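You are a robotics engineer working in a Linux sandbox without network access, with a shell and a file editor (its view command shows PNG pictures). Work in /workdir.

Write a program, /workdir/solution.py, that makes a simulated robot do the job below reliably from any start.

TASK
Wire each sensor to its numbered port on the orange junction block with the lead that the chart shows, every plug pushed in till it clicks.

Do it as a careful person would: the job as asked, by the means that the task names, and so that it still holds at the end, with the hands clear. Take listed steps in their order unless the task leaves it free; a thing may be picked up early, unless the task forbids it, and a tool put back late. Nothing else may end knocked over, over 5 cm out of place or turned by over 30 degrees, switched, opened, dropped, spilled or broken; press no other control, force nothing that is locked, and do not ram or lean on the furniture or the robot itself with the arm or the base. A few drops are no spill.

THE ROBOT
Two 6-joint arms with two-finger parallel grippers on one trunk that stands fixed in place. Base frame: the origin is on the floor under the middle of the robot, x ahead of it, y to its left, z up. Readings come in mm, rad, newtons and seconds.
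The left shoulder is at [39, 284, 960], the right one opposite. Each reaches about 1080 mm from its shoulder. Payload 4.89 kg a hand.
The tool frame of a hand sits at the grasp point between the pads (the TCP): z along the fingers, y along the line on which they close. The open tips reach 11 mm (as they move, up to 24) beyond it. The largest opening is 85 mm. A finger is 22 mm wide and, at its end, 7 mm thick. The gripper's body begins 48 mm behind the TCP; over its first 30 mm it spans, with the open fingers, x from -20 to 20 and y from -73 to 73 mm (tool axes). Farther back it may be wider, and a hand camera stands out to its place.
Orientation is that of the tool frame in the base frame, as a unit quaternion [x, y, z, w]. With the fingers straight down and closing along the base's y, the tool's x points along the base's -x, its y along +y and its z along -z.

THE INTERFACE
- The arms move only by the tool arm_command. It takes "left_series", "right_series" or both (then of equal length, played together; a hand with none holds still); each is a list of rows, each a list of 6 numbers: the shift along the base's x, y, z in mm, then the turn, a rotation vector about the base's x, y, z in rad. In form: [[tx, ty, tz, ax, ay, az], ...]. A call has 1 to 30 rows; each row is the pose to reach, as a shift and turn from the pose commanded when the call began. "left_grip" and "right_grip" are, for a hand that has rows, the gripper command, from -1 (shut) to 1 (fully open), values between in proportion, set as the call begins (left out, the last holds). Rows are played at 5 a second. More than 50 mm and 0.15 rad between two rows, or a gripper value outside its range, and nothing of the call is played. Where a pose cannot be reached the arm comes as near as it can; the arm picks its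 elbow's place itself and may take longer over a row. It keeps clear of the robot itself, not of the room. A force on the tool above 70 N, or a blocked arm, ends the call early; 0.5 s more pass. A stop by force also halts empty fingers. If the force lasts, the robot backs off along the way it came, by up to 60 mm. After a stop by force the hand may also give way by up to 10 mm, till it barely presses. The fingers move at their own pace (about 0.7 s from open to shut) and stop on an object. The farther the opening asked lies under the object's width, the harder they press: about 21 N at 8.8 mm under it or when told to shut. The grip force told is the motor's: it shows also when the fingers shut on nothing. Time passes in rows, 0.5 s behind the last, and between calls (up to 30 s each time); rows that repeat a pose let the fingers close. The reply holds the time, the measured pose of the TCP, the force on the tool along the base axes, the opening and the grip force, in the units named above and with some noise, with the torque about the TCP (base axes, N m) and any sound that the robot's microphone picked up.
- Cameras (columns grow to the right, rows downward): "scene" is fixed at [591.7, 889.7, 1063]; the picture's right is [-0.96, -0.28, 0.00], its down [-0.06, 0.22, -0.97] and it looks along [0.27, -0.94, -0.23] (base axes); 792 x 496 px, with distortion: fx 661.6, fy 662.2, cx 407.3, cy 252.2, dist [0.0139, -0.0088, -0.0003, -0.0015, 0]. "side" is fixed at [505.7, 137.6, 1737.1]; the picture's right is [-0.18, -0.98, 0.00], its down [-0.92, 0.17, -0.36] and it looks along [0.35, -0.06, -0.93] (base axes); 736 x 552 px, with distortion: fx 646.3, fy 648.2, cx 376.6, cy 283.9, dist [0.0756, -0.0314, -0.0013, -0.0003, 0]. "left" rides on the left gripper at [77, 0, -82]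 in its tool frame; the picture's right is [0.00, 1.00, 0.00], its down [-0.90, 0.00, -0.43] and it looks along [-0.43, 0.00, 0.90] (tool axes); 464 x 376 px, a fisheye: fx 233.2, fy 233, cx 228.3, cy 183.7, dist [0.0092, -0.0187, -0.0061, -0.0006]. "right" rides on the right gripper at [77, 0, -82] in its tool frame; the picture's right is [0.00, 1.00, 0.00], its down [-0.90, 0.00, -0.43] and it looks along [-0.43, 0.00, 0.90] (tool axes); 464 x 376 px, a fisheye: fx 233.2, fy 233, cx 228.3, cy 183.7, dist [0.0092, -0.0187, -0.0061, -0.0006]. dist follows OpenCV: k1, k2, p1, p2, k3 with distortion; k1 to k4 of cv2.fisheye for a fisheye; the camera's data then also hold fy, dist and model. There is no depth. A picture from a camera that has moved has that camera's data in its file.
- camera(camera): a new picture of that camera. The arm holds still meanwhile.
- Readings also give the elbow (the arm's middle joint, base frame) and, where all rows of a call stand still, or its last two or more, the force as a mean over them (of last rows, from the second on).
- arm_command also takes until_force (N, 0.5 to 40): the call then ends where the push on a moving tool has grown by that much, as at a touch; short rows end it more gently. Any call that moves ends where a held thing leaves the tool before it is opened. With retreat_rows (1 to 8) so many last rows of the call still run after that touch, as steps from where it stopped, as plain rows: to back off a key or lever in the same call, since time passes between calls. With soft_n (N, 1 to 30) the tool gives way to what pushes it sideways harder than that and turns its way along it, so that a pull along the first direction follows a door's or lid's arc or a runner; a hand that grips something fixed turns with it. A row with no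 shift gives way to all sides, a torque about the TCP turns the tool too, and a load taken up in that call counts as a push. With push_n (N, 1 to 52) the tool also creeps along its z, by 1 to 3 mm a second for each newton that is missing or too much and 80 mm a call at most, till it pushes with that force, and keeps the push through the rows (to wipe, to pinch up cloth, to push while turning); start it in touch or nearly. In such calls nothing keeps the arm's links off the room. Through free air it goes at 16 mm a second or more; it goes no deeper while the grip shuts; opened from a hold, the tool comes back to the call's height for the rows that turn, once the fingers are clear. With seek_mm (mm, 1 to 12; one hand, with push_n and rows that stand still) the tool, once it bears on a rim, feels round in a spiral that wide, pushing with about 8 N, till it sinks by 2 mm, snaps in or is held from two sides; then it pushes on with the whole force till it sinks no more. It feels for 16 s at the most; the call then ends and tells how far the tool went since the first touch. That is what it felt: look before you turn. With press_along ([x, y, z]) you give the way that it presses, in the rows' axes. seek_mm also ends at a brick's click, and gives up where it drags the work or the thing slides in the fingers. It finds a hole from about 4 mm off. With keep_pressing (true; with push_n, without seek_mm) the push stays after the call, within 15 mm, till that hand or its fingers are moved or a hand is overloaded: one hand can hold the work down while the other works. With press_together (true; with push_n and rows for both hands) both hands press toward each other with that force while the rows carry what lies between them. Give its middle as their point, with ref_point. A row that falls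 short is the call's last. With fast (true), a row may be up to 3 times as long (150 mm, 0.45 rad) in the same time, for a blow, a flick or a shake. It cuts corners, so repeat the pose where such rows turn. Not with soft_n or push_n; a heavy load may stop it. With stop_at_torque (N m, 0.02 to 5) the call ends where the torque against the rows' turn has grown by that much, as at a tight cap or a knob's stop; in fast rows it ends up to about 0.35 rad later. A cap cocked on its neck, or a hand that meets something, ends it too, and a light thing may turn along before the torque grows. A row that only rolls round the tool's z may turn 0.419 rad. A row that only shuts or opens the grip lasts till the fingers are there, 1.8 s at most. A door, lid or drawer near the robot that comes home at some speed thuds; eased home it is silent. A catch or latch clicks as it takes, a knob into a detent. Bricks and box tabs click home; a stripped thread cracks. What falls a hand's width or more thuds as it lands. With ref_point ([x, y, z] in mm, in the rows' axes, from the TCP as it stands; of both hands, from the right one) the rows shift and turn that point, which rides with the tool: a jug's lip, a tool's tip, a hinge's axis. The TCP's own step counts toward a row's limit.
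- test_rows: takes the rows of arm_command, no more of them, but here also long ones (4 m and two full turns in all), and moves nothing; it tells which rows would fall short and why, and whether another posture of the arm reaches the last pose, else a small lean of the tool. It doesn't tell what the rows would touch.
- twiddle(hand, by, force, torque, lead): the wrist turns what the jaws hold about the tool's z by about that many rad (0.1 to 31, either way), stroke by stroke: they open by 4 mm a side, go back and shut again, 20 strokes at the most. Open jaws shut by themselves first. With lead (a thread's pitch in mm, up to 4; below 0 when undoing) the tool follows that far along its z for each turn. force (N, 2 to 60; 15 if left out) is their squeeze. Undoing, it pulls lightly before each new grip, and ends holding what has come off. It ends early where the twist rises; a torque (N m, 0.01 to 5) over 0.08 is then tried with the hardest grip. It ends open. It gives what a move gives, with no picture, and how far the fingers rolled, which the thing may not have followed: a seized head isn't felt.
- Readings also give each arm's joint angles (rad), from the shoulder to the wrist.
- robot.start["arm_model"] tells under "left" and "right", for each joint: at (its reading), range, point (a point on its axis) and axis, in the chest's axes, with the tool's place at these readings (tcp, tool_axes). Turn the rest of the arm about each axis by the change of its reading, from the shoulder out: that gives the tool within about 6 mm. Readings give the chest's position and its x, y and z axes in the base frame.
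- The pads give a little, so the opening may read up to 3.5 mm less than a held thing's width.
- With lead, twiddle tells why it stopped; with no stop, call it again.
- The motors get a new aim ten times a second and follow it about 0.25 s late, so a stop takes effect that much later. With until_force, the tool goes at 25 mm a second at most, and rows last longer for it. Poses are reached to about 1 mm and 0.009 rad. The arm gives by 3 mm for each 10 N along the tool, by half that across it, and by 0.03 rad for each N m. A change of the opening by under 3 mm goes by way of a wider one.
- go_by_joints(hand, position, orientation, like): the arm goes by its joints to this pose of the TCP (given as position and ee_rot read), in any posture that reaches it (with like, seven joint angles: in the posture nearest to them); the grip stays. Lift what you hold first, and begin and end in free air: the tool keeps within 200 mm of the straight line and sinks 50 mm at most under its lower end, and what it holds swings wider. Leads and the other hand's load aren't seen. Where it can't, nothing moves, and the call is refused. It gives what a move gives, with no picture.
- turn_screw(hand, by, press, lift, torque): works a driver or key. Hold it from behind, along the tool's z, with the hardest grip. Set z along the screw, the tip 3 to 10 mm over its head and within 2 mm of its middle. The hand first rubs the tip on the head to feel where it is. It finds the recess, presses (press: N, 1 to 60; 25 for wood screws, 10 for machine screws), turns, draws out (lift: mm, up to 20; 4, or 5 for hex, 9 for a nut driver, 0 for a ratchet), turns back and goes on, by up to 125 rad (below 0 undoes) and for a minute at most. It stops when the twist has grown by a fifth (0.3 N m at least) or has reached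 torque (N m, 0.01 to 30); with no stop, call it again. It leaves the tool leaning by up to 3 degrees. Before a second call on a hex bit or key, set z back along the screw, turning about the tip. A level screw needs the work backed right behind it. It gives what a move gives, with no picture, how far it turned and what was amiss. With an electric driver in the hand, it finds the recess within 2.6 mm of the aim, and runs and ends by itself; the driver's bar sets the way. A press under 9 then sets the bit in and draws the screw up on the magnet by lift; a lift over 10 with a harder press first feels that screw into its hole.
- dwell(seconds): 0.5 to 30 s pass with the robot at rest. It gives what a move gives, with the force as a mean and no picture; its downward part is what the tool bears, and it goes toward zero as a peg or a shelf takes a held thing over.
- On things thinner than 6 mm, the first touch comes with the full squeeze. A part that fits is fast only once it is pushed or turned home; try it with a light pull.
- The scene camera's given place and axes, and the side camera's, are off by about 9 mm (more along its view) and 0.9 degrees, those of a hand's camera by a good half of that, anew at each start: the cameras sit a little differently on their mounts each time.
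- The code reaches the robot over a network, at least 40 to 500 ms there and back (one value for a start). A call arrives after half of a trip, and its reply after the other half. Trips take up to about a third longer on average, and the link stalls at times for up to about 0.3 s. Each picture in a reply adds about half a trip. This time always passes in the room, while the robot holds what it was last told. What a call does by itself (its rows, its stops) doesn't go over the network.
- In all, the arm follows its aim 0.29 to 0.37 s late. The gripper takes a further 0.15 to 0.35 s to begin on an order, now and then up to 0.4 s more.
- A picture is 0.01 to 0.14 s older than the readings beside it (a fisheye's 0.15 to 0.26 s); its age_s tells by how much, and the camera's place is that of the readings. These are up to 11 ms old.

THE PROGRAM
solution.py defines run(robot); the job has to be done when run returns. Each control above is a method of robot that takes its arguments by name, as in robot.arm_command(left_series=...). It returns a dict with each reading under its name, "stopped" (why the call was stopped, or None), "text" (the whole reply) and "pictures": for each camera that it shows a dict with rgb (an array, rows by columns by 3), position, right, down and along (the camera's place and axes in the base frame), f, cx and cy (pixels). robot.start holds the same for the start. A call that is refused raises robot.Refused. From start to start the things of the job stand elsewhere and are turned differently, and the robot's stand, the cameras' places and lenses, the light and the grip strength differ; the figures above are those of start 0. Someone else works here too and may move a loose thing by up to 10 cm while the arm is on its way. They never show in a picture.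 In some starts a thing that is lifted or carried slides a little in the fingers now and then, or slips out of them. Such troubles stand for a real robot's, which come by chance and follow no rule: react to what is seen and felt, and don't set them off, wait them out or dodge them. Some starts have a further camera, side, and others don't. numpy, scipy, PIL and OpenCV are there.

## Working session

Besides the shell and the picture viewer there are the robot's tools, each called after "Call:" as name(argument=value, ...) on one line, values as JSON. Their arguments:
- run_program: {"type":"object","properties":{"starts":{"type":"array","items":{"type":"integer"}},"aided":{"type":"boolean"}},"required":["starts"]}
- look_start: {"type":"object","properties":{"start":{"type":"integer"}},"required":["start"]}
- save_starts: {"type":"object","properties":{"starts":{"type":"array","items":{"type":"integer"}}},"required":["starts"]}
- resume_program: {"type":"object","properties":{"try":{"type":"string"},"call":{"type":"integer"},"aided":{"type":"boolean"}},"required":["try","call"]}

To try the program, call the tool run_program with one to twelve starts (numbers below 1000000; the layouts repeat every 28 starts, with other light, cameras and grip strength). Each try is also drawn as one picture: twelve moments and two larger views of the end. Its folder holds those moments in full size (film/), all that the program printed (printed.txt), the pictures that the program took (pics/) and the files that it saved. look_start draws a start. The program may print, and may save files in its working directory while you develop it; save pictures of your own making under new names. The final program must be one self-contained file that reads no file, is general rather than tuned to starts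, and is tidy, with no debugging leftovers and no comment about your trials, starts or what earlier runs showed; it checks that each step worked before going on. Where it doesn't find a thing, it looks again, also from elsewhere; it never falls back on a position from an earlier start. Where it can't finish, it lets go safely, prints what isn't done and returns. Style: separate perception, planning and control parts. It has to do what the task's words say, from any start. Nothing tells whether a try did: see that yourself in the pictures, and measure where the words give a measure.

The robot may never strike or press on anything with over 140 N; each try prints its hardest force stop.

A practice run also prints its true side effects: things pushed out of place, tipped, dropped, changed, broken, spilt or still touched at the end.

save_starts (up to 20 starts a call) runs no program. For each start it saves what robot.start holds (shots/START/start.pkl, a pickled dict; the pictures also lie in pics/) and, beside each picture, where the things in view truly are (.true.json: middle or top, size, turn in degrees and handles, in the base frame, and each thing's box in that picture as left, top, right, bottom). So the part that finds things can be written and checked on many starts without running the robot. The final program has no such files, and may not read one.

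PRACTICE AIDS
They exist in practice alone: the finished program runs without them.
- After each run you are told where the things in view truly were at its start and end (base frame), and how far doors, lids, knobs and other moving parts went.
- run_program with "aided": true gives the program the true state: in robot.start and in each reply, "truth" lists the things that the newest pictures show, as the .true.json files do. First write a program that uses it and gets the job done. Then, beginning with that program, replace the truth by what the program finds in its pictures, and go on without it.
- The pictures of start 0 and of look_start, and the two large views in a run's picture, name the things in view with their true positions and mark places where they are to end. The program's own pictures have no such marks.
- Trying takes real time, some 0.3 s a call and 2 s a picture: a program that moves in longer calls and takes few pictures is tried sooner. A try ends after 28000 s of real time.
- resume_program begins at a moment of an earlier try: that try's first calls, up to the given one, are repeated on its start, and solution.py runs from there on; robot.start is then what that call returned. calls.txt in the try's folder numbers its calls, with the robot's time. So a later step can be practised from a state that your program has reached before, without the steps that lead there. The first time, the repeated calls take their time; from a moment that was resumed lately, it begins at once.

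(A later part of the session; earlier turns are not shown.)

```bash
cd /workdir && cat src/30_kin.py src/32_plan.py src/50_arm.py
```

```text
# ======================================================================================
# Planning
# ======================================================================================

class Kinematics:
    """Reach and roll limits of one arm, in the elbow-up posture that it starts in."""

    UPPER_ARM, FOREARM, SIDE_OFFSET, WRIST_LINK, HAND_LENGTH = 425.0, 392.0, 134.0, 100.0, 242.0
    LONGEST_STRETCH = 811.0
    ROLL_LIMIT = 2.98

    def __init__(self, side, start):
        self.sign = -OUTWARD[side]
        self.root = np.add(start["chest position"], start["arm_model"][side]["point"][0])

    def wrist(self, place, z):
        """The wrist's centre, the direction of the link before it, and the arm plane's normal."""
        centre = place - self.HAND_LENGTH * z
        x, y, _ = centre - self.root
        heading = np.arctan2(y, x) - self.sign * np.arcsin(min(1.0, self.SIDE_OFFSET / np.hypot(x, y)))
        across = np.array([-np.sin(heading), np.cos(heading), 0.0])
        return centre, unit(np.cross(z, across)), across

    def spare_reach(self, place, z):
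        centre, link, across = self.wrist(place, z)
        span = centre - self.WRIST_LINK * link - self.root
        return self.LONGEST_STRETCH - np.linalg.norm(span - across * (span @ across))

    def roll(self, pose):
        x, _, z = pose.axes.T
        _, link, _ = self.wrist(pose.place, z)
        return np.arctan2(np.cross(x, link) @ z, -link @ x)

    def reaches(self, pose):
        z = pose.axes[:, 2]
        if self.spare_reach(pose.place, z) < 0:
            return False
        _, _, across = self.wrist(pose.place, z)
        return abs(z @ across) < 0.95 and abs(self.roll(pose)) < self.ROLL_LIMIT

    def drawn_in(self, place, z):
        """The place itself, or the first one toward the shoulder that the arm reaches."""
        while self.spare_reach(place, z) < -0.5:
            place = place + unit(level(self.root - place + self.HAND_LENGTH * z))
        return place

    def between(self, start, end, share):
        """A pose on the straight way, rolled round the side that the last joint allows."""
        z = unit((1 - share) * start.axes[:, 2] + share * end.axes[:, 2])
        place = self.drawn_in((1 - share) * start.place + share * end.place, z)
        roll = np.clip((1 - share) * self.roll(start) + share * self.roll(end), -3.03, 3.03)
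        return Pose(place, turn(roll * z) @ frame(z, -self.wrist(place, z)[1]))

    def path(self, start, goals, step, step_angle):
        """Poses through the goals that lie at most a step and a step angle apart."""
        poses = []
        for goal in goals:
            count = max(1, int(np.ceil(np.linalg.norm(goal.place - start.place) / step)))
            for _ in range(6):
                leg = [self.between(start, goal, i / count) for i in range(count + 1)]
                excess = max(max(np.linalg.norm(b.place - a.place) / step,
                                 np.linalg.norm(turn_between(a.axes, b.axes)) / step_angle)
                             for a, b in zip(leg, leg[1:]))
                if excess <= 1.02:
                    break
                count = int(np.ceil(count * excess))
            poses += leg[1:]
            start = poses[-1]
        return poses


def camera_pose(camera_place, heading, lean):
    """The hand's pose with its camera at a place, the fingers leaning from straight down toward a heading."""
    heading = unit(level(heading))
    axes = frame(np.sin(lean) * heading - np.cos(lean) * UP, -heading)
    return Pose(camera_place - axes @ CAMERA_PLACE, axes)


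def aimed_pose(target, heading, slant, distance):
    """The hand's pose that shows a target clear of the fingers, along a sight line slanted from the vertical."""
    heading = unit(level(heading))
    sight = np.sin(slant) * heading - np.cos(slant) * UP
    return camera_pose(target - distance * sight, heading, slant - 0.25)


@dataclass
class Grip:
    side: str
    plug: Plug
    pose: Pose
    opening: float
    held: Plug
    cost: float


class Obstacles:
    """What a hand has to keep clear of (housings, plugs, the chart) or had better not touch (cables)."""

    def __init__(self, bench, near, without=None):
        self.bench = bench
        plugs = [plug for plug in bench.seated + bench.loose
                 if without is None or np.linalg.norm(plug.middle - without.middle) > 10]
        rings = [plug.point(np.arange(4.0, 52, 5))[:, None]
                 + ring_points([6.0], 8) @ frame(plug.axis, np.array([0.6, 0.3, 0.7])).T for plug in plugs]
        tops = [plane_grid(box.pose.shifted(box.half[2] * UP),
                           *(np.linspace(-half, half, int(half / 2) + 1) for half in box.half[:2]))
                for box in bench.housings]
        self.solid, self.cables = (self._near(clouds, near) for clouds in (rings + tops, bench.cables.values()))

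    @staticmethod
    def _near(clouds, place):
        points = np.vstack([np.empty((0, 3)), *(cloud.reshape(-1, 3) for cloud in clouds)])
        return points[np.linalg.norm(level(points - place), axis=1) < 190]

    def room(self, pose, opening):
        """The least distance of the fingertips, and of the rest of the hand, from anything solid."""
        boxes, local = hand_boxes(opening), pose.from_base(self.solid)
        distances = [box.distance(local).min(initial=50.0) for box in boxes]
        corners = pose.to_base(np.vstack([box.corners() for box in boxes]))
        chart = self.bench.chart.board.distance(corners).min() - 4
        table = corners[16:, 2].min() - self.bench.panel.table_height
        return min(distances[:2]), min(*distances[2:], chart, table)

    def cable_in_the_way(self, pose, opening):
        """About how many millimetres of cable the hand meets as it comes down to a pose."""
        lowered = pose.from_base(self.cables[:, None] - np.outer([0.0, 15.0, 35.0], UP))
        return np.any([box.distance(lowered) < 1 for box in hand_boxes(opening)], axis=(0, 2)).sum() / CLOUD_DENSITY

    def cable_pinched(self, pose, opening):
        """About how many millimetres of cable lie where the fingertips land and close."""
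        sweep = Box(Pose(np.array([0.0, 0.0, FINGER_TIP - 19]), np.eye(3)), np.array([PAD_HALF_WIDTH, opening / 2 + 7.4, 19]))
        return (sweep.distance(pose.from_base(self.cables)) < 1.5).sum() / CLOUD_DENSITY


def grip_pose(plug, table_height, opening, pitch, roll, yaw, from_tip):
    """A pose that takes a plug with the lower corners of the pads, the fingers at `pitch` to its axis.

    With a yaw the closing fingers turn the plug by that much. Also gives how far the corners reach past the
    plug's axis, and the plug as it will lie in the tool frame."""
    axis = turn(yaw * UP) @ plug.axis
    down = turn(roll * axis) @ frame(axis, -UP)[:, 0]
    axes = frame(np.cos(pitch) * axis + np.sin(pitch) * down, axis)
    spot = plug.point(from_tip)
    lowest = table_height + 0.7 + (opening / 2 + 7) * abs(axes[2, 1])
    bite = min(8.0, (spot[2] - lowest) / -down[2])
    corner = np.array([-PAD_HALF_WIDTH * np.sign(np.cos(pitch)), 0.0, FINGER_TIP])
    contact = corner - bite * (down @ axes) + np.clip(-bite / np.tan(2 * pitch), -9, 9) * (axis @ axes)
    held = Plug(plug.colour, contact + (from_tip - PLUG_LENGTH / 2) * (axis @ axes), axis @ axes)
    return Pose(spot - axes @ contact, axes), bite, held


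def best_grip(plug, bench, kinematics, pitches=(0.79, 0.96, 1.12), sides=SIDES):
    """The cheapest grip on a loose plug that an arm reaches with room for its hand, or None."""
    grips = []
    for pitch, roll, yaw, from_tip, margin in product(
            pitches, (0, -0.09, 0.09, -0.16, 0.16), np.arange(-8, 9) * 0.1, (33.0, 29.0, 38.0), (6.0, 3.0)):
        opening = 2 * (PLUG_RADIUS / np.cos(yaw) + 9 * abs(np.tan(yaw)) + margin)
        pose, bite, held = grip_pose(plug, bench.panel.table_height, opening, pitch, roll, yaw, from_tip)
        cost = (2 * abs(pitch - pitches[0]) + 2 * abs(roll) + 6 * abs(yaw) + 0.1 * abs(from_tip - 33)
                + 0.15 * (6 - margin) + 0.35 * max(0.0, 6 - bite))
        if bite > 3.4:
            grips += [Grip(side, plug, pose, opening, held, cost + 0.001 * -OUTWARD[side] * pose.place[1])
                      for side in sides]
    obstacles, best = Obstacles(bench, plug.middle, without=plug), None
    for grip in sorted(grips, key=lambda grip: grip.cost):
        if best and grip.cost >= best.cost:
            break
        arm = kinematics[grip.side]
        if not (arm.reaches(grip.pose) and arm.reaches(grip.pose.shifted(50 * UP))):
            continue
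        tips, rest = obstacles.room(grip.pose, grip.opening)
        if tips < 1 or rest < 3:
            continue
        grip.cost += (0.3 * max(0.0, 5 - tips) + 0.15 * max(0.0, 10 - rest)
                      + min(8.0, 0.8 * obstacles.cable_pinched(grip.pose, grip.opening))
                      + min(2.0, 0.02 * obstacles.cable_in_the_way(grip.pose, grip.opening)))
        if not best or grip.cost < best.cost:
            best = grip
    return best


def plugging_pose(held, tip, heading):
    """The hand's pose that stands the held plug upright with its tip at a place, the fingers toward a heading."""
    axes = frame(-UP, heading) @ frame(held.axis, np.cross(held.axis, LEFTWARD)).T
    return Pose(tip - axes @ held.tip, axes)


def plugging_heading(held, socket, bench, arm):
    """The best heading for a hand at a socket, or None if the arm cannot plug in there."""
    obstacles, choices = Obstacles(bench, socket), []
    for swing in np.arange(-7, 8) * 0.13:
        heading = turn(swing * UP) @ bench.panel.away
        pose = plugging_pose(held, socket - PIN_END * UP, heading)
        if all(arm.reaches(pose.shifted(rise * UP + 10 * heading)) for rise in (-5, CARRY_HEIGHT)):
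            room = min(obstacles.room(pose, RELEASE_OPENING)[1], 15.0)
            if room > 3:
                cost = abs(swing) - 0.1 * room + min(1.0, 0.01 * obstacles.cable_in_the_way(pose, RELEASE_OPENING))
                choices.append((cost, heading))
    return min(choices, key=lambda choice: choice[0])[1] if choices else None


def open_sockets(wire, bench):
    return [socket for socket in wire.sockets
            if all(np.linalg.norm(level(plug.middle - socket)) > 10 for plug in bench.seated)]


def next_step(bench, kinematics, setbacks):
    """The grip and the socket to do next, or None.

    A begun lead is finished first, and leads near the panel go before those behind them, as wired cables fall
    there. Of two plugs the worse placed goes first, into the nearer socket, so that the other moves little."""
    steps = []
    for wire in bench.chart.wires:
        sockets = open_sockets(wire, bench)
        plugs = [plug for plug in bench.loose if plug.colour == wire.colour]
        depths = [bench.panel.block.from_base(plug.middle)[1] for plug in plugs]
        for plug, depth in zip(plugs, depths):
            order = 0.02 * np.mean(depths) - 0.03 * (abs(depth - EASY_DEPTH) - abs(np.mean(depths) - EASY_DEPTH))
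            order += 3 * setbacks[wire.colour] + 4 * (len(sockets) - len(plugs)) - 6 * (len(sockets) == 1)
            steps.append((order, plug, sockets))
    best = None
    for order, plug, sockets in sorted(steps, key=lambda step: step[0]):
        if best and order >= best[0]:
            break
        for socket in sorted(sockets, key=lambda socket: np.linalg.norm(socket - plug.point(120.0))):
            usual = Plug(plug.colour, np.array([-4.0, 0.0, 23.0]), unit([1, 0, 1]))
            sides = [side for side in SIDES if plugging_heading(usual, socket, bench, kinematics[side]) is not None]
            grip = best_grip(plug, bench, kinematics, sides=sides)
            if grip:
                cost = order + max(0.2 * grip.cost, grip.cost - 4)
                best = (cost, grip, socket) if not best or cost < best[0] else best
                break
    return best and best[1:]


def survey_poses(panel, spread, depth, height, lean):
    """Poses of both hands with their cameras to either side of the panel's middle."""
    middle = (panel.sockets.min(axis=0) + panel.sockets.max(axis=0)) / 2
    return {side: camera_pose(middle + panel.block.axes @ [-OUTWARD[side] * spread, depth, height], panel.away, lean)
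            for side in SIDES}


def watching_pose(side, place, away):
    """A pose from which the free hand sees the other hand's plug from the side."""
    outward = OUTWARD[side] * np.cross(UP, away)
    return camera_pose(place + 225 * outward + 45 * away + 85 * UP, 0.45 * away - 0.9 * outward, 0.8)


def parking_pose(side, panel):
    """A pose that leaves the table to the other hand."""
    return camera_pose(np.array([560.0, OUTWARD[side] * 480, panel.table_height + 340]), AHEAD, 0.3)


# ======================================================================================
# Control
# ======================================================================================

class Arms:
    """Moves both arms and keeps their latest readings."""

    ROWS_PER_CALL = 20

    def __init__(self, robot):
        self.robot = robot
        self.readings = dict(robot.start)
        self.kinematics = {side: Kinematics(side, robot.start) for side in SIDES}
        self.sounds = []

    def pose(self, side):
        return Pose(np.array(self.readings[f"{side}_position"], float),
                    Rotation.from_quat(self.readings[f"{side}_ee_rot"]).as_matrix())

    def gap(self, side):
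        return self.readings[f"{side}_finger_gap"]

    def force(self, side):
        return np.array(self.readings.get(f"{side}_mean force", self.readings[f"{side}_wrist_force"]), float)

    def picture(self, side):
        return self.robot.camera(camera=side)["pictures"][side]

    def play(self, paths, openings=None, **options):
        """Play one call of poses for one hand or both. Returns why it stopped early, or None."""
        for side, path in paths.items():
            now = self.pose(side)
            options[f"{side}_series"] = [
                [*(pose.place - now.place).tolist(), *turn_between(now.axes, pose.axes).tolist()] for pose in path]
        for side, opening in (openings or {}).items():
            options[f"{side}_grip"] = 2.0 * opening / FULL_OPENING - 1.0
        self.readings = self.robot.arm_command(**options)
        if self.readings.get("heard"):
            self.sounds.append(str(self.readings["heard"]))
        return self.readings["stopped"]

    def move(self, goals, openings=None, step=40.0, step_angle=0.125, **options):
        """Take each named hand through its list of poses and let it settle. Returns why it stopped, or None."""
        paths = {side: self.kinematics[side].path(self.pose(side), poses, step, step_angle)
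                 for side, poses in goals.items()}
        length = max(map(len, paths.values())) + 1
        paths = {side: path + path[-1:] * (length - len(path)) for side, path in paths.items()}
        for first in range(0, length, self.ROWS_PER_CALL):
            part = {side: path[first:first + self.ROWS_PER_CALL] for side, path in paths.items()}
            stopped = self.play(part, openings if first == 0 else None, **options)
            if stopped:
                return stopped
            if any(np.linalg.norm(self.pose(side).place - path[-1].place) > 8.0
                   or np.linalg.norm(turn_between(self.pose(side).axes, path[-1].axes)) > 0.022
                   for side, path in part.items()):
                return "the arm fell short"
        return None

    def grip(self, side, opening):
        self.play({side: [self.pose(side)] * 3}, {side: opening})
```

```bash
cd /workdir && cat src/52_job.py dev/debug.py dev/build.sh dev/ed.py dev/load.py
```

```text
class Job:
    """Carries the wiring out step by step."""

    def __init__(self, robot):
        self.arms = Arms(robot)
        self.mounts = {side: np.zeros(6) for side in SIDES}
        self.bench = None
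        self.views = []
        self.setbacks = Counter()

    # ---- Looking ----

    def go(self, poses, openings=None):
        stopped = self.arms.move({side: [pose] for side, pose in poses.items()}, openings)
        if stopped:
            raise Trouble(f"a move ended early: {stopped}")

    def view(self, side):
        hands = [(self.arms.pose(each), round(self.arms.gap(each))) for each in SIDES]
        return View(self.arms.picture(side), self.mounts[side], hands)

    def look(self, poses):
        self.go(poses, dict.fromkeys(poses, FULL_OPENING))
        return [self.view(side) for side in poses]

    def study_panel(self, attempt):
        """Find the block, then measure its ports and the sensors from several sides."""
        ahead, aside, height = ((620, 0, 1130), (560, 90, 1190), (660, -90, 1160), (500, 0, 1230))[attempt]
        views = self.look({side: camera_pose(np.array([ahead, aside + 150 * OUTWARD[side], height]), AHEAD, 0.1)
                           for side in SIDES})
        block = find_block(views)

        def look_at_block(spread, swing, slant, distance):
            return self.look({side: aimed_pose(block.place - OUTWARD[side] * spread * block.axes[:, 0],
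                                               turn(OUTWARD[side] * swing * UP) @ block.axes[:, 1],
                                               slant + 0.05 * attempt, distance + 10 * attempt) for side in SIDES})

        views += look_at_block(120, 0.0, 0.15, 260)
        ports = find_ports(views, block)
        block = row_pose(ports)
        for place in ((160, -0.8, 0.55, 190), (170, 0.0, 0.65, 175), (150, 1.3, -0.2, 185)):
            views += look_at_block(*place)
        for mount in self.mounts.values():
            mount[:] = 0.0
        return measure_panel(views, list(self.mounts.values()), ports)

    def study_chart(self, panel, attempt):
        aside, distance = ((150, 390), (260, 420), (0, 420), (-180, 440), (120, 480))[attempt]
        return read_chart(self.look({
            side: aimed_pose(panel.block.to_base(np.array([aside - 100 * OUTWARD[side], 370, 110])),
                             panel.away, 1.15, distance) for side in SIDES}), panel)

    def study(self):
        panel = first_success(self.study_panel, 4)
        chart = first_success(lambda attempt: self.study_chart(panel, attempt), 5)
        self.bench = Bench(panel, chart)

    def survey(self):
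        """Find the loose plugs and the cables. While a plug is missing, look from more places."""
        bench, self.views = self.bench, []
        for count, place in enumerate(((100, -110, 290, 0.22), (250, -20, 230, 0.3),
                                       (120, 30, 210, 0.15), (380, -60, 260, 0.1)), 1):
            self.views += self.look(survey_poses(bench.panel, *place))
            if count > 1:
                wanted = {wire.colour: len(open_sockets(wire, bench)) for wire in bench.chart.wires}
                bench.loose = [plug for colour, number in wanted.items() if number
                               for plug in find_plugs(self.views, colour, bench)[:number]]
                if sum(plug.likeness > 0.48 for plug in bench.loose) == sum(wanted.values()):
                    break
        self.trace_cables()
        DEBUG_SURVEY(self)  # DEV

    def trace_cables(self):
        self.bench.cables = {wire.colour: cable_points(self.views, wire.colour, self.bench)
                             for wire in self.bench.chart.wires}

    # ---- Taking a plug ----

    def approach(self, grip):
        """Hover over a plug, look at it closely and return the grip for where it lies now."""
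        arms, bench, side = self.arms, self.bench, grip.side
        self.go({side: grip.pose.shifted(150 * UP), other_side(side): parking_pose(other_side(side), bench.panel)})
        self.go({side: grip.pose.shifted(70 * UP)}, {side: 60.0})
        close = self.view(side)
        self.views.append(close)
        plug = fit_plug(self.views, grip.plug, bench.plug_height)
        seen = plug_likeness(close, plug_maps(close, plug.colour), plug.middle[None], plug.axis[None])[0]
        DEBUG_PLUG(self, f"close {seen:.2f}", plug)  # DEV
        if seen < 0.4:
            raise Trouble(f"the {plug.colour} plug is not where it was")
        bench.loose = [other for other in bench.loose if other is not grip.plug] + [plug]
        self.trace_cables()
        grip = best_grip(plug, bench, arms.kinematics, sides=[side])
        if grip is None:
            raise Trouble(f"there is no room to take the {plug.colour} plug")
        return grip

    def take(self, grip):
        """Close the fingers on a plug and lift it. Returns the plug in the tool frame."""
        arms, side = self.arms, grip.side
        arms.move({side: [grip.pose.shifted(60 * UP)]}, {side: grip.opening})
        arms.move({side: [grip.pose.shifted(20 * UP)]}, step=12)
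        arms.move({side: [grip.pose.shifted(15 * UP), grip.pose]}, step=5, until_force=4)
        short = arms.pose(side).place[2] - grip.pose.place[2]
        DEBUG("landed", arms.pose(side).place - grip.pose.place, arms.force(side))  # DEV
        if short > 3.5:
            raise Trouble(f"the fingers met something beside the {grip.plug.colour} plug")
        arms.grip(side, 0.0)
        DEBUG("gap", arms.gap(side), arms.readings[side + "_gripper_force"], arms.force(side))  # DEV
        self.check_hold(side)
        held = grip.held.to_base(grip.pose).from_base(arms.pose(side))
        self.bench.loose = [plug for plug in self.bench.loose if plug is not grip.plug]
        arms.move({side: [arms.pose(side).shifted(110 * UP)]}, step=20)
        self.check_hold(side)
        return Plug(held.colour, held.middle * [1, 0, 1], unit(held.axis * [1, 0, 1]))

    def check_hold(self, side):
        if not 10.5 < self.arms.gap(side) < 17:
            raise Trouble(f"the {side} hand has no plug: its fingers are {self.arms.gap(side):.1f} mm apart")

    # ---- Plugging in ----

    def carry(self, side, held, socket, heading):
        """Take the plug along behind the panel, so that its cable stays there, and then over its socket."""
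        arms, panel, watcher = self.arms, self.bench.panel, other_side(side)
        over = plugging_pose(held, socket + CARRY_HEIGHT * UP, heading)
        stopped = arms.move({side: [over.shifted(90 * panel.away), over]}, step=25, step_angle=0.11)
        self.check_hold(side)
        if stopped:
            raise Trouble(f"the way to the socket was barred: {stopped}")
        self.go({watcher: watching_pose(watcher, held.to_base(over).middle, panel.away)})

    def inspect(self, side, held):
        """See how the plug lies in the fingers now."""
        seen = fit_held_plug(self.view(side), self.view(other_side(side)), self.arms.pose(side), held)
        DEBUG_HELD(self, side, held, seen)  # DEV
        return seen if seen.likeness > 0.35 else held

    def depth(self, side, held, socket):
        return socket[2] - held.to_base(self.arms.pose(side)).tip[2]

    def press_home(self, side, held, socket, heading):
        """Lower the plug into its socket and push till it clicks. Returns whether it did."""
        arms = self.arms

        def lower(heights, **options):
            arms.move({side: [plugging_pose(held, socket + height * UP, heading) for height in heights]}, **options)
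            DEBUG("lower", heights, self.depth(side, held, socket), arms.force(side), arms.sounds)  # DEV

        lower([22], step=12)
        lower([5], step=5, until_force=6)
        self.check_hold(side)
        arms.sounds.clear()
        lower([3, -6], step=2.5, until_force=4)
        if self.depth(side, held, socket) < 3:
            arms.play({side: [arms.pose(side)] * 3}, push_n=20, seek_mm=6, press_along=[0, 0, -1])
            DEBUG("seek", arms.readings["stopped"], arms.readings.get(f"the {side} tool went since the first touch"), self.depth(side, held, socket), arms.sounds)  # DEV
        if not arms.sounds and self.depth(side, held, socket) > 2:
            arms.move({side: [arms.pose(side).shifted((self.depth(side, held, socket) - 17) * UP)]}, step=2, until_force=22)
            DEBUG("push", self.depth(side, held, socket), arms.force(side), arms.sounds)  # DEV
        return any("snap" in sound or "click" in sound for sound in arms.sounds)

    def let_go(self, side):
        """Open the fingers, draw them back and raise the hand."""
        arms = self.arms
        arms.grip(side, max(RELEASE_OPENING, arms.gap(side)))
        pose = arms.pose(side)
        back = pose.shifted(-45 * pose.axes[:, 2])
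        arms.move({side: [back]}, step=12)
        arms.move({side: [back.shifted(max(0.0, self.bench.panel.table_height + 190 - back.place[2]) * UP)]}, step=25)

    def plug_in(self, grip, socket):
        side = grip.side
        held = self.take(self.approach(grip))
        heading = plugging_heading(held, socket, self.bench, self.arms.kinematics[side])
        if heading is None:
            raise Trouble("the socket cannot be reached with this grip")
        self.carry(side, held, socket, heading)
        for _ in range(3):
            held = self.inspect(side, held)
            if self.press_home(side, held, socket, heading):
                self.bench.seated.append(Plug(held.colour, socket + (PLUG_LENGTH / 2 - PIN_END) * UP, -UP))
                return
            self.arms.move({side: [plugging_pose(held, socket + CARRY_HEIGHT * UP, heading)]}, step=12)
            self.check_hold(side)
        raise Trouble(f"the {held.colour} plug did not click")

    def wire_all(self):
        for _ in range(20):
            if not self.unwired():
                return
            self.survey()
            step = next_step(self.bench, self.arms.kinematics, self.setbacks)
            if step is None:
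                DEBUG("NO STEP")  # DEV
                return
            grip, socket = step
            DEBUG_STEP(self, grip, socket)  # DEV
            try:
                self.plug_in(grip, socket)
            except Trouble as trouble:
                print(f"Trying again: {trouble}.")
                self.setbacks[grip.plug.colour] += 1
            self.let_go(grip.side)

    def unwired(self):
        return [wire.colour for wire in self.bench.chart.wires if open_sockets(wire, self.bench)]


def other_side(side):
    return SIDES[side == "left"]


def first_success(action, attempts):
    """The result of the first numbered attempt at an action that meets no trouble."""
    for attempt in range(attempts - 1):
        try:
            return action(attempt)
        except Trouble as trouble:
            print(f"Looking again: {trouble}.")
    return action(attempts - 1)


def run(robot):
    job = Job(robot)
    DEBUG_START(job)  # DEV
    job.study()
    job.wire_all()
    DEBUG_END(job)  # DEV
    print("Not wired:", job.unwired())


# ---- development aids ----
import pickle, time as _time
_S = dict(n=0, truth=None, calls=0, job=None, t0=_time.time())
_print = print
def DEBUG(*a):
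    j = _S['job']
    with open('log.txt', 'a') as f:
        _print(f"[{_S['calls']} {j.arms.readings['clock'] if j else 0:.0f}s]", *[np.round(x, 2) if isinstance(x, (float, np.ndarray, np.floating)) else x for x in a], file=f)
def print(*a):
    DEBUG('PRINT', *a); _print(*a)
class _Spy:
    def __init__(s, robot, job): s._r = robot; s._j = job
    def __getattr__(s, k):
        v = getattr(s._r, k)
        if k in ('start', 'Refused'): return v
        def f(**kw):
            _S['calls'] += 1
            r = v(**kw)
            if k == 'camera':
                _S['truth'] = r.get('truth'); pic = dict(r['pictures'][kw['camera']]); pic.pop('rgb')
                pickle.dump(dict(side=kw['camera'], pic=pic, truth=r.get('truth'), readings={a: b for a, b in s._j.arms.readings.items() if a not in ('pictures', 'truth', 'text')}), open(f"v{_S['calls']:03d}.pkl", 'wb'))
                _S.setdefault('pics', []).append(_S['calls']); _S.setdefault('truths', []).append(r.get('truth') or [])
            elif r.get('heard'): DEBUG('heard', r['heard'])
            return r
        return f
def true_plugs(T):
    out = []
    for t in T or []:
        if 'plug' in t['name']:
            col = t['name'].split()[0]; c = np.array(t['centre']); a = None
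            for L in T:
                if L['name'] == col + ' lead':
                    cs = np.array(L['corners']); d = np.abs(np.linalg.norm(cs - c, axis=1) - 27.5)
                    if d.min() < 1.5: a = unit(c - cs[np.argmin(d)])
            out.append((col, c, a, t))
    return out
def _err(plug, T=None):
    T = [t for t in true_plugs(T or _S['truth']) if t[0] == plug.colour]
    if not T: return ''
    _, c, a, t = min(T, key=lambda t: np.linalg.norm(t[1] - plug.middle))
    return f"err {(plug.middle - c).round(1)} tilt {np.degrees(angle_between(plug.axis, -UP)):.0f}/{t['tilt']}" + (f" ang {np.degrees(angle_between(a, plug.axis)):.0f}" if a is not None else '')
def _where(job, p):
    l = job.bench.panel.block.from_base(p.middle)
    return f"{p.colour[:3]}({l[0]:.0f},{l[1]:.0f},{l[2] + 33:.0f};{np.degrees(np.arctan2(p.axis[1], p.axis[0])):.0f}){p.likeness:.2f}"
def DEBUG_START(job):
    _S['job'] = job; job.arms.robot = _Spy(job.arms.robot, job)
def DEBUG_SURVEY(job):
    T = sum(_S['truths'][-len(job.views):], []); o = []
    for p in job.bench.loose:
        d = [np.linalg.norm(t[1] - p.middle) for t in true_plugs(T) if t[0] == p.colour]
        o.append(_where(job, p) + (f'!{min(d):.0f}' if d and min(d) > 3 else ''))
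    DEBUG('survey', len(job.views), *o)
    b = job.bench; pl = lambda L: [(p.colour, p.middle, p.axis, p.likeness) for p in L]; P = b.panel
    pickle.dump(dict(mounts=job.mounts, pics=_S['pics'][-len(job.views):], seated=pl(b.seated), loose=pl(b.loose),
        panel=((P.block.place, P.block.axes), P.ports, P.sensors, P.caps), board=(b.chart.board.pose.place, b.chart.board.pose.axes),
        wires=[(w.colour, w.sockets) for w in b.chart.wires], setbacks=dict(job.setbacks)), open(f"s{_S['calls']:03d}.pkl", 'wb'))
def DEBUG_PLUG(job, tag, p): DEBUG(tag, _where(job, p), _err(p))
def DEBUG_STEP(job, g, socket):
    DEBUG('STEP', g.side, _where(job, g.plug), 'to', job.bench.panel.block.from_base(socket)[:2].round(), f"cost {g.cost:.1f} open {g.opening:.0f} pitch {np.degrees(angle_between(g.held.axis, UP)):.0f} yaw {np.degrees(angle_between(g.held.to_base(g.pose).axis, g.plug.axis)):.0f} roll {np.degrees(g.pose.axes[2, 1]):.0f}")
def DEBUG_HELD(job, side, held, seen):
    P = job.arms.pose(side)
    DEBUG(f"held {seen.likeness:.2f} dtip", P.axes @ (seen.tip - held.tip), f"dang {np.degrees(angle_between(held.axis, seen.axis)):.1f}", 'prior', _err(held.to_base(P)), 'seen', _err(seen.to_base(P)), 'F', job.arms.force(side))
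    pickle.dump(dict(mounts=job.mounts, pics=_S['pics'][-2:], side=side, held=(held.colour, held.middle, held.axis)), open(f"h{_S['calls']:03d}.pkl", 'wb'))
def DEBUG_END(job): DEBUG('real', round(_time.time() - _S['t0']), 'cpu', round(_time.process_time()))
#!/bin/sh
# dev build (with logging) or, with "final", the clean one
cd /workdir
if [ "$1" = final ]; then cat src/*.py | grep -v '# DEV$' > solution.py; else cat src/*.py dev/debug.py $1 > solution.py; fi
python3 -c "import solution"
def sub(f,a,b,n=1):
    s=open(f).read()
    assert s.count(a)>=1,(f,'missing',a[:60])
    assert n==0 or s.count(a)==n,(f,'count',s.count(a),a[:60])
    open(f,'w').write(s.replace(a,b))
def between(f,a,b,new):
    s=open(f).read(); i=s.index(a); j=s.index(b,i+1) if b else len(s)
    open(f,'w').write(s[:i]+new+s[j:])
import glob,pickle,sys,json,time
sys.path.insert(0,'/workdir/tmp'); sys.path.insert(0,'/workdir/dev')
def DEBUG(*a): print(*[np.round(x,2) if isinstance(x,(float,np.ndarray,np.floating)) else x for x in a])
for _f in sorted(glob.glob('/workdir/src/*.py')): exec(compile(open(_f).read(),_f,'exec'))
from mont import mont
np.set_printoptions(precision=2,suppress=True,linewidth=200)
def hands_of(r): return [(Pose(np.array(r[s+'_position']),Rotation.from_quat(r[s+'_ee_rot']).as_matrix()),r[s+'_finger_gap']) for s in SIDES]
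def load(run,mounts=None):
    D=pickle.load(open(run+'/data.pkl','rb')); mounts=mounts or {s:np.zeros(6) for s in SIDES}
    V={}
    for d in D: V.setdefault(d['tag'],[]).append(View(d['pic'],mounts[d['side']],hands_of(d['readings'])))
    return V,mounts,D
RUNS=sorted(glob.glob('/workdir/runs/00[56]_start*'),key=lambda r:int(r.split('start')[-1]))
def u8(a): return np.clip(a*200,0,255).astype(np.uint8)[...,::-1].copy() if a.ndim==3 else cv2.cvtColor(np.clip(a*255,0,255).astype(np.uint8),cv2.COLOR_GRAY2BGR)
```

```bash
cd /workdir && sh dev/build.sh && echo ok
```

```text
ok
```

Call:
run_program(starts=[0], aided=true)

```text
start 0: the program ran to its end; ended at 714 s after 321 calls; force stops 0; side effects: none; picture: runs/007_start0/film.png
truly, at the start (base frame, mm): yellow lead middle [986.0, 301.0, 743.0]; yellow plug middle [974.0, 156.0, 747.0], turned -178.0 degrees; yellow plug middle [1019.0, 160.0, 747.0], turned -177.0 degrees; green lead middle [868.0, -322.0, 743.0]; green plug middle [879.0, -177.0, 747.0], turned 165.0 degrees; green plug middle [923.0, -187.0, 747.0], turned 165.0 degrees; black lead middle [922.0, 400.0, 743.0]; black plug middle [913.0, 256.0, 747.0], turned -177.0 degrees; black plug middle [957.0, 260.0, 747.0], turned -176.0 degrees; blue lead middle [921.0, -10.0, 743.0]; blue plug middle [873.0, 127.0, 747.0], turned -172.0 degrees; blue plug middle [918.0, 135.0, 747.0], turned -172.0 degrees; purple lead middle [1012.0, -200.0, 743.0]; purple plug middle [974.0, -64.0, 747.0], turned -172.0 degrees; purple plug middle [1012.0, -54.0, 747.0], turned -168.0 degrees
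truly, at the end (base frame, mm): yellow lead middle [866.0, 257.0, 818.0]; yellow plug middle [800.0, 140.0, 797.0], turned 136.0 degrees; yellow plug middle [800.0, 320.0, 797.0], turned 179.0 degrees; green lead middle [691.0, 209.0, 701.0]; green plug middle [673.0, 205.0, 473.0], turned -82.0 degrees; green plug middle [800.0, 254.0, 799.0], turned -49.0 degrees; black lead middle [746.0, 42.0, 820.0]; black plug middle [799.0, -95.0, 797.0], turned 84.0 degrees; black plug middle [800.0, 180.0, 797.0], turned -162.0 degrees; blue lead middle [813.0, -160.0, 818.0]; blue plug middle [800.0, -21.0, 797.0], turned -1.0 degrees; blue plug middle [799.0, -160.0, 797.0], turned -44.0 degrees; purple lead middle [856.0, -70.0, 858.0]; purple plug middle [800.0, -225.0, 797.0], turned 0.0 degrees; purple plug middle [799.0, 100.0, 797.0], turned -48.0 degrees; wiring chart middle [1183.0, -47.0, 873.0], turned -102.0 degrees
Trying again: the right hand has no plug: its fingers are 0.1 mm apart.
Trying again: the fingers met something beside the black plug.
Not wired: []
```

```bash
cd /workdir && cat runs/007_start0/log.txt
```

```text
[15 15s] calib 33 0.07 0.41
[15 15s] calib 33 0.06 0.41
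[15 15s] calib 63 0.06 0.39
[18 22s] ('grey', 'yellow', 'red', 'black', 'orange') ('purple', 'blue', 'black', 'green', 'yellow') [0.97 0.97 0.97 0.98 0.98] [0.69 0.49 0.64 0.45 0.68] [2 4 0 3 1]
[24 28s] survey 4 pur(143,173,0;101)0.75 pur(133,212,0;104)0.71 blu(-48,73,0;101)0.81 blu(-56,117,0;100)0.80 bla(-177,112,0;-85)0.83 bla(-181,156,0;-84)0.77 gre(256,79,0;77)0.83 gre(267,122,0;77)0.80 yel(-78,174,0;-86)0.77 yel(-82,218,0;-86)0.74
[24 28s] STEP right gre(256,79,0;77)0.83 to [20.  0.] cost 0.5 open 26 pitch 64 yaw 0 roll 0
[27 39s] close 0.85 gre(257,79,0;77)0.84 err [-0.9 -1.   0.8] tilt 90/90 ang 0
[30 45s] landed [-0.35  0.06  0.39] [-0.1  0.4  0.1]
[31 47s] gap 14.6 21.1 [-0.15  0.03  0.07]
[37 60s] held 0.62 dtip [-0.22  0.27 -0.4 ] dang 1.8 prior err [-0.4 -0.7  1.4] tilt 0/1 ang 2 seen err [-0.1 -1.1  1. ] tilt 2/1 ang 2 F [-0.2 -0.2 -0.2]
[38 63s] lower [22] -22.62 [ 0.6 -0.1  0.6] []
[39 65s] lower [5] -4.86 [-0.9  0.3 -1.3] []
[40 66s] lower [3, -6] 0.6 [-0.6  0.4  0.6] []
[41 66s] heard snap
[41 84s] seek None [-4.2, -2.3, -6.9] 11.48 ['snap']
[50 96s] survey 4 pur(143,173,0;101)0.75 pur(133,212,0;105)0.74 blu(-48,73,0;101)0.82 blu(-56,117,0;100)0.80 bla(-178,112,0;-85)0.84 bla(-181,156,0;-83)0.75 gre(214,170,0;74)0.69 yel(-78,174,0;-85)0.77 yel(-82,218,0;-85)0.75
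[50 96s] STEP right gre(214,170,0;74)0.69 to [-175.   -0.] cost 1.9 open 20 pitch 45 yaw 0 roll 9
[53 108s] close 0.96 gre(214,170,0;75)0.80 err [-1.1 -1.6  0.8] tilt 90/90 ang 1
[56 116s] landed [0.07 0.28 0.72] [ 0.1 -0.4  1. ]
[57 118s] gap 15.3 20.9 [ 0.08 -0.13  1.67]
[63 131s] held 0.18 dtip [-20.53  -1.02  20.49] dang 32.8 prior err [-0.6 -4.  17.1] tilt 0/16 ang 15 seen err [-6.2 -5.3 33.3] tilt 33/16 ang 35 F [ 0.4 -0.6 -0.2]
[64 134s] lower [22] -21.3 [-0.1  1.1  0.1] ['snap']
[65 135s] lower [5] -15.99 [0.3 1.7 1. ] ['snap']
[66 137s] lower [3, -6] -15.93 [-0.2  0.8  1.3] []
[67 152s] seek stopped in row 3 (right hand): the held thing left the tool; the commanded pose is now the measured one [4.9, 1.8, -0.8] -14.76 []
[68 154s] PRINT Trying again: the right hand has no plug: its fingers are 0.1 mm apart.
[77 165s] survey 4 pur(142,192,0;102)0.64 pur(133,212,0;104)0.61 blu(-47,73,0;100)0.79 blu(-56,117,0;101)0.79 bla(-177,112,0;-85)0.84 bla(-181,156,0;-84)0.76 gre(-193,52,0;131)0.79 yel(-78,174,0;-86)0.78 yel(-81,218,0;-86)0.74
[77 165s] STEP left gre(-193,52,0;131)0.79 to [-175.   -0.] cost 0.9 open 26 pitch 64 yaw 0 roll -0
[80 174s] close 0.91 gre(-193,52,0;132)0.83 err [ 0.6 -0.5 -0.2] tilt 90/94 ang 3
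[83 182s] landed [ 0.58  0.17 -0.11] [0.5 0.  0.1]
[84 183s] gap 14.2 20.9 [-0.03  0.15  0.  ]
[90 197s] held 0.70 dtip [-3.37 -0.21 -0.22] dang 3.8 prior err [ 0.9 -0.1  1.1] tilt 0/4 ang 4 seen err [-0.7 -0.7  0.8] tilt 4/4 ang 1 F [ 0.5 -0.7 -0.8]
[91 200s] lower [22] -22.52 [-0.2  0.4 -0.6] []
[92 202s] lower [5] -4.78 [ 0.5 -0.1 -0.3] []
[93 204s] lower [3, -6] 1.48 [ 1.9 -0.5 -1.3] []
[94 204s] heard snap
[94 221s] seek stopped in row 3 (left hand): it sank and bears again, or is held from two sides; the commanded pose is now the measured one [-0.8, 0.1, -9.1] 13.04 ['snap']
[103 233s] survey 4 pur(141,192,0;102)0.65 pur(133,212,0;105)0.62 blu(-56,117,0;100)0.78 blu(-48,73,0;101)0.69 bla(-177,112,0;-85)0.75 bla(-181,156,0;-83)0.69 yel(-78,174,0;-86)0.74 yel(-82,219,0;-85)0.72
[103 233s] STEP right blu(-48,73,0;101)0.69 to [100.   0.] cost 2.8 open 28 pitch 55 yaw 6 roll -0
[106 243s] close 0.92 blu(-48,73,0;100)0.78 err [ 0.  -0.8  0.8] tilt 90/90 ang 0
[109 250s] landed [-0.45  0.34 -0.99] [0.4 0.3 0.7]
[110 252s] gap 14.5 20.6 [0.02 0.02 0.41]
[116 265s] held 0.63 dtip [-0.55  0.09  0.56] dang 1.2 prior err [-0.4 -0.2  0.6] tilt 0/1 ang 0 seen err [-0.4 -0.4  1.2] tilt 1/1 ang 1 F [ 0.5  0.6 -0.4]
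[117 268s] lower [22] -22.57 [ 0.1  0.4 -0.7] ['snap']
[118 270s] lower [5] -5.57 [0.2 1.  1.3] ['snap']
[119 272s] lower [3, -6] 2.69 [ 0.1  0.9 -0.2] []
[120 272s] heard snap
[120 276s] seek stopped in row 3 (right hand): it sank and bears again, or is held from two sides; the commanded pose is now the measured one [-0.2, 0.6, -7.5] 10.57 ['snap']
[124 286s] heard pop, thud
[129 291s] survey 4 pur(142,192,0;102)0.64 pur(133,212,0;104)0.62 blu(-56,123,0;93)0.78 bla(-177,112,0;-85)0.87 bla(-181,156,0;-84)0.76 yel(-78,174,0;-86)0.77 yel(-82,219,0;-85)0.75
[129 291s] STEP right blu(-56,123,0;93)0.78 to [240.   0.] cost 1.9 open 32 pitch 45 yaw 17 roll 0
[132 301s] close 0.96 blu(-55,123,0;93)0.85 err [-0.3 -1.2  0.8] tilt 90/90 ang 1
[135 309s] landed [-0.82  0.38 -0.11] [-0.5  0.4  0. ]
[136 311s] gap 14.3 21.0 [ 0.03 -0.01  0.1 ]
[142 324s] held 0.71 dtip [-1.17  0.23  0.08] dang 2.3 prior err [ 0.2 -0.2  1.5] tilt 0/2 seen err [ 0.1 -0.2  1.6] tilt 2/2 F [-0.4 -0.1  0.2]
[143 327s] lower [22] -21.64 [ 0.   0.  -0.2] ['snap', 'pop, thud']
[144 329s] lower [5] -5.33 [ 1.1  0.6 -0.5] ['snap', 'pop, thud']
[145 330s] lower [3, -6] -0.14 [-0.7  1.1  0. ] []
[146 330s] heard snap
[146 335s] seek stopped in row 3 (right hand): it sank and bears again, or is held from two sides; the commanded pose is now the measured one [-1.0, -0.3, -7.5] 10.19 ['snap']
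[155 346s] survey 4 pur(142,192,0;102)0.62 pur(133,211,0;104)0.61 bla(-177,112,0;-85)0.83 bla(-181,156,0;-83)0.78 yel(-78,174,0;-85)0.77 yel(-82,218,0;-86)0.74
[155 346s] STEP left bla(-181,156,0;-83)0.78 to [-100.    0.] cost -0.3 open 26 pitch 45 yaw 0 roll 0
[158 355s] close 0.79 bla(-182,156,0;-84)0.77 err [-0.3 -0.1  0.8] tilt 90/90 ang 0
[161 362s] landed [-0.27  0.41  0.89] [ 0.5 -0.9  2. ]
[162 364s] gap 14.7 20.7 [0.26 0.   2.98]
[168 377s] held 0.80 dtip [-2.08 -1.77  0.55] dang 1.2 prior err [0.8 0.8 0.1] tilt 0/2 ang 2 seen err [-0.7 -0.9  0.6] tilt 1/2 ang 2 F [ 0.8 -0.1 -0.9]
[169 380s] lower [22] -21.95 [-1.  -0.2 -0.3] ['snap']
[170 382s] lower [5] -5.25 [ 0.4 -0.4  0.2] ['snap']
[171 384s] lower [3, -6] 3.53 [ 0.6  0.2 -1.5] []
[172 384s] heard snap
[172 386s] push 10.54 [-0.5  1.2  7.9] ['snap']
[181 398s] survey 4 pur(142,192,0;102)0.63 pur(133,212,0;105)0.60 bla(-104,59,0;-62)0.69 yel(-78,174,0;-85)0.77 yel(-81,218,0;-85)0.75
[181 398s] STEP left bla(-104,59,0;-62)0.69 to [175.   0.] cost 7.3 open 45 pitch 45 yaw 40 roll 5
[184 411s] close 0.88 bla(-104,60,0;-63)0.74 err [-0.   0.5  0.8] tilt 90/90 ang 0
[187 420s] landed [ 1.04  0.83 22.29] [1.8 0.4 0.8]
[187 420s] PRINT Trying again: the fingers met something beside the black plug.
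[196 431s] survey 4 pur(142,192,0;102)0.64 pur(133,212,0;104)0.61 bla(-104,60,0;-62)0.69 yel(-78,174,0;-84)0.77 yel(-82,219,0;-86)0.75
[196 431s] STEP left bla(-104,60,0;-62)0.69 to [175.   0.] cost 7.4 open 51 pitch 64 yaw 46 roll 5
[199 443s] close 0.94 bla(-104,60,0;-63)0.78 err [0.  0.2 0.8] tilt 90/90 ang 2
[202 453s] landed [-0.4   0.01  0.29] [ 0.  -0.2  0.1]
[203 455s] gap 15.2 20.6 [-0.89 -0.03  3.95]
[209 468s] held 0.68 dtip [-1.31 -0.78 -2.08] dang 3.8 prior err [-0.2  1.2  2. ] tilt 0/8 ang 9 seen err [-0.4  1.8 -0.1] tilt 4/8 ang 5 F [ 0.4 -0.4 -0.3]
[210 470s] lower [22] -21.62 [-0.5 -0.1 -0.1] ['snap']
[211 472s] lower [5] -4.77 [ 0.1  0.2 -0.3] ['snap']
[212 474s] lower [3, -6] 0.89 [-0.3 -1.1  1.1] []
[213 474s] heard snap
[213 484s] seek stopped in row 3 (left hand): it sank and bears again, or is held from two sides; the commanded pose is now the measured one [-1.8, 1.9, -14.8] 12.85 ['snap']
[222 496s] survey 4 pur(141,192,0;102)0.62 pur(133,212,0;104)0.61 yel(-78,174,0;-85)0.77 yel(-82,218,0;-86)0.76
[222 496s] STEP left yel(-82,218,0;-86)0.76 to [-241.    0.] cost 1.0 open 30 pitch 45 yaw 11 roll 0
[225 504s] close 0.94 yel(-82,219,0;-86)0.83 err [ 0.  -0.1  0.8] tilt 90/90 ang 0
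[228 512s] landed [-0.45  0.33  0.09] [-0.8 -0.5  0.1]
[229 514s] gap 14.6 21.0 [-0.01 -0.06  0.42]
[235 528s] held 0.65 dtip [ 0.37 -1.13  0.65] dang 0.2 prior err [-0.9 -0.2  0.6] tilt 0/1 seen err [-0.4 -1.3  1.3] tilt 0/1 F [ 0.4  0.  -0.2]
[236 531s] lower [22] -22.98 [-0.1 -0.1 -0.2] ['snap']
[237 532s] lower [5] -4.68 [-0.6 -0.6  0.6] ['snap']
[238 534s] lower [3, -6] 1.15 [-0.4 -0.5 -0.7] []
[239 534s] heard snap
[239 539s] seek stopped in row 3 (left hand): it sank and bears again, or is held from two sides; the commanded pose is now the measured one [-0.9, -0.5, -7.7] 11.01 ['snap']
[248 550s] survey 4 pur(141,192,0;102)0.64 pur(133,212,0;104)0.60 yel(-92,158,0;-66)0.77
[248 550s] STEP left yel(-92,158,0;-66)0.77 to [-60.   0.] cost -0.2 open 26 pitch 45 yaw 0 roll 0
[251 559s] close 0.96 yel(-92,159,0;-66)0.83 err [-0.4  0.2  0.8] tilt 90/90 ang 2
[254 566s] landed [0.85 0.72 0.09] [ 0.   0.9 -0.7]
[255 568s] gap 14.6 21.3 [ 0.12 -0.14  0.07]
[261 582s] held 0.63 dtip [-0.17 -0.75  0.94] dang 0.5 prior err [-0.3 -0.4  0. ] tilt 0/1 ang 0 seen err [-0.3 -0.9  1. ] tilt 1/1 ang 1 F [-0.3 -0.5  0.2]
[262 584s] lower [22] -21.68 [ 0.1 -0.2  0.7] ['snap']
[263 586s] lower [5] -4.31 [0.3 0.  0.8] ['snap']
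[264 588s] lower [3, -6] 0.39 [0.8 0.4 1.5] []
[265 588s] heard snap
[265 591s] seek stopped in row 3 (left hand): it sank and bears again, or is held from two sides; the commanded pose is now the measured one [-1.0, 0.0, -8.6] 10.66 ['snap']
[274 603s] survey 4 pur(141,191,0;103)0.63 pur(133,212,0;105)0.61
[274 603s] STEP right pur(141,191,0;103)0.63 to [305.   0.] cost 5.2 open 51 pitch 45 yaw 46 roll -0
[278 613s] close 0.98 pur(142,191,0;102)0.78 err [-1.2 -1.4  0.8] tilt 90/90 ang 2
[281 620s] landed [ 0.27 -0.44  0.29] [-0.2  0.  -0.2]
[282 622s] gap 14.9 20.9 [ 0.02 -0.23  0.96]
[288 636s] held 0.85 dtip [ 0.72 -3.31 -7.71] dang 3.3 prior err [-1.2  0.5  8.5] tilt 0/3 ang 3 seen err [-0.7 -1.3  0.7] tilt 3/3 ang 2 F [ 0.  -0.4 -0.2]
[289 639s] lower [22] -22.63 [0.  0.4 0.9] ['snap']
[290 641s] lower [5] -4.52 [ 0.6 -0.1 -0.3] ['snap']
[291 643s] lower [3, -6] 3.23 [ 0.7 -1.1 -0.2] []
[292 643s] heard snap
[292 645s] push 10.97 [-0.7  0.1 11.3] ['snap']
[301 657s] survey 4 pur(164,220,0;69)0.71
[301 657s] STEP right pur(164,220,0;69)0.71 to [-20.   0.] cost -0.1 open 26 pitch 45 yaw 0 roll 0
[304 666s] close 0.97 pur(164,221,0;69)0.83 err [-0.8 -1.2  0.8] tilt 90/90 ang 1
[307 673s] landed [-0.43  0.41 -0.31] [ 0.  -0.3  0.2]
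[308 675s] gap 14.4 20.6 [ 0.14 -0.05 -0.15]
[314 688s] held 0.64 dtip [ 0.3  -0.64 -0.24] dang 0.5 prior err [-0.3 -0.2  1.1] tilt 0/1 ang 2 seen err [ 0.3 -1.   0.9] tilt 1/1 ang 2 F [ 0.1  0.3 -0.4]
[315 690s] lower [22] -21.85 [-0.5  0.3 -0.2] ['snap']
[316 692s] lower [5] -5.4 [-0.1  1.  -0.4] ['snap']
[317 694s] lower [3, -6] 2.93 [ 0.3 -0.9 -0.2] []
[318 694s] heard snap
[318 708s] seek stopped in row 3 (right hand): it sank and bears again, or is held from two sides; the commanded pose is now the measured one [-2.4, 1.7, -8.4] 12.03 ['snap']
[321 714s] real 719 cpu 74
[321 714s] PRINT Not wired: []
```

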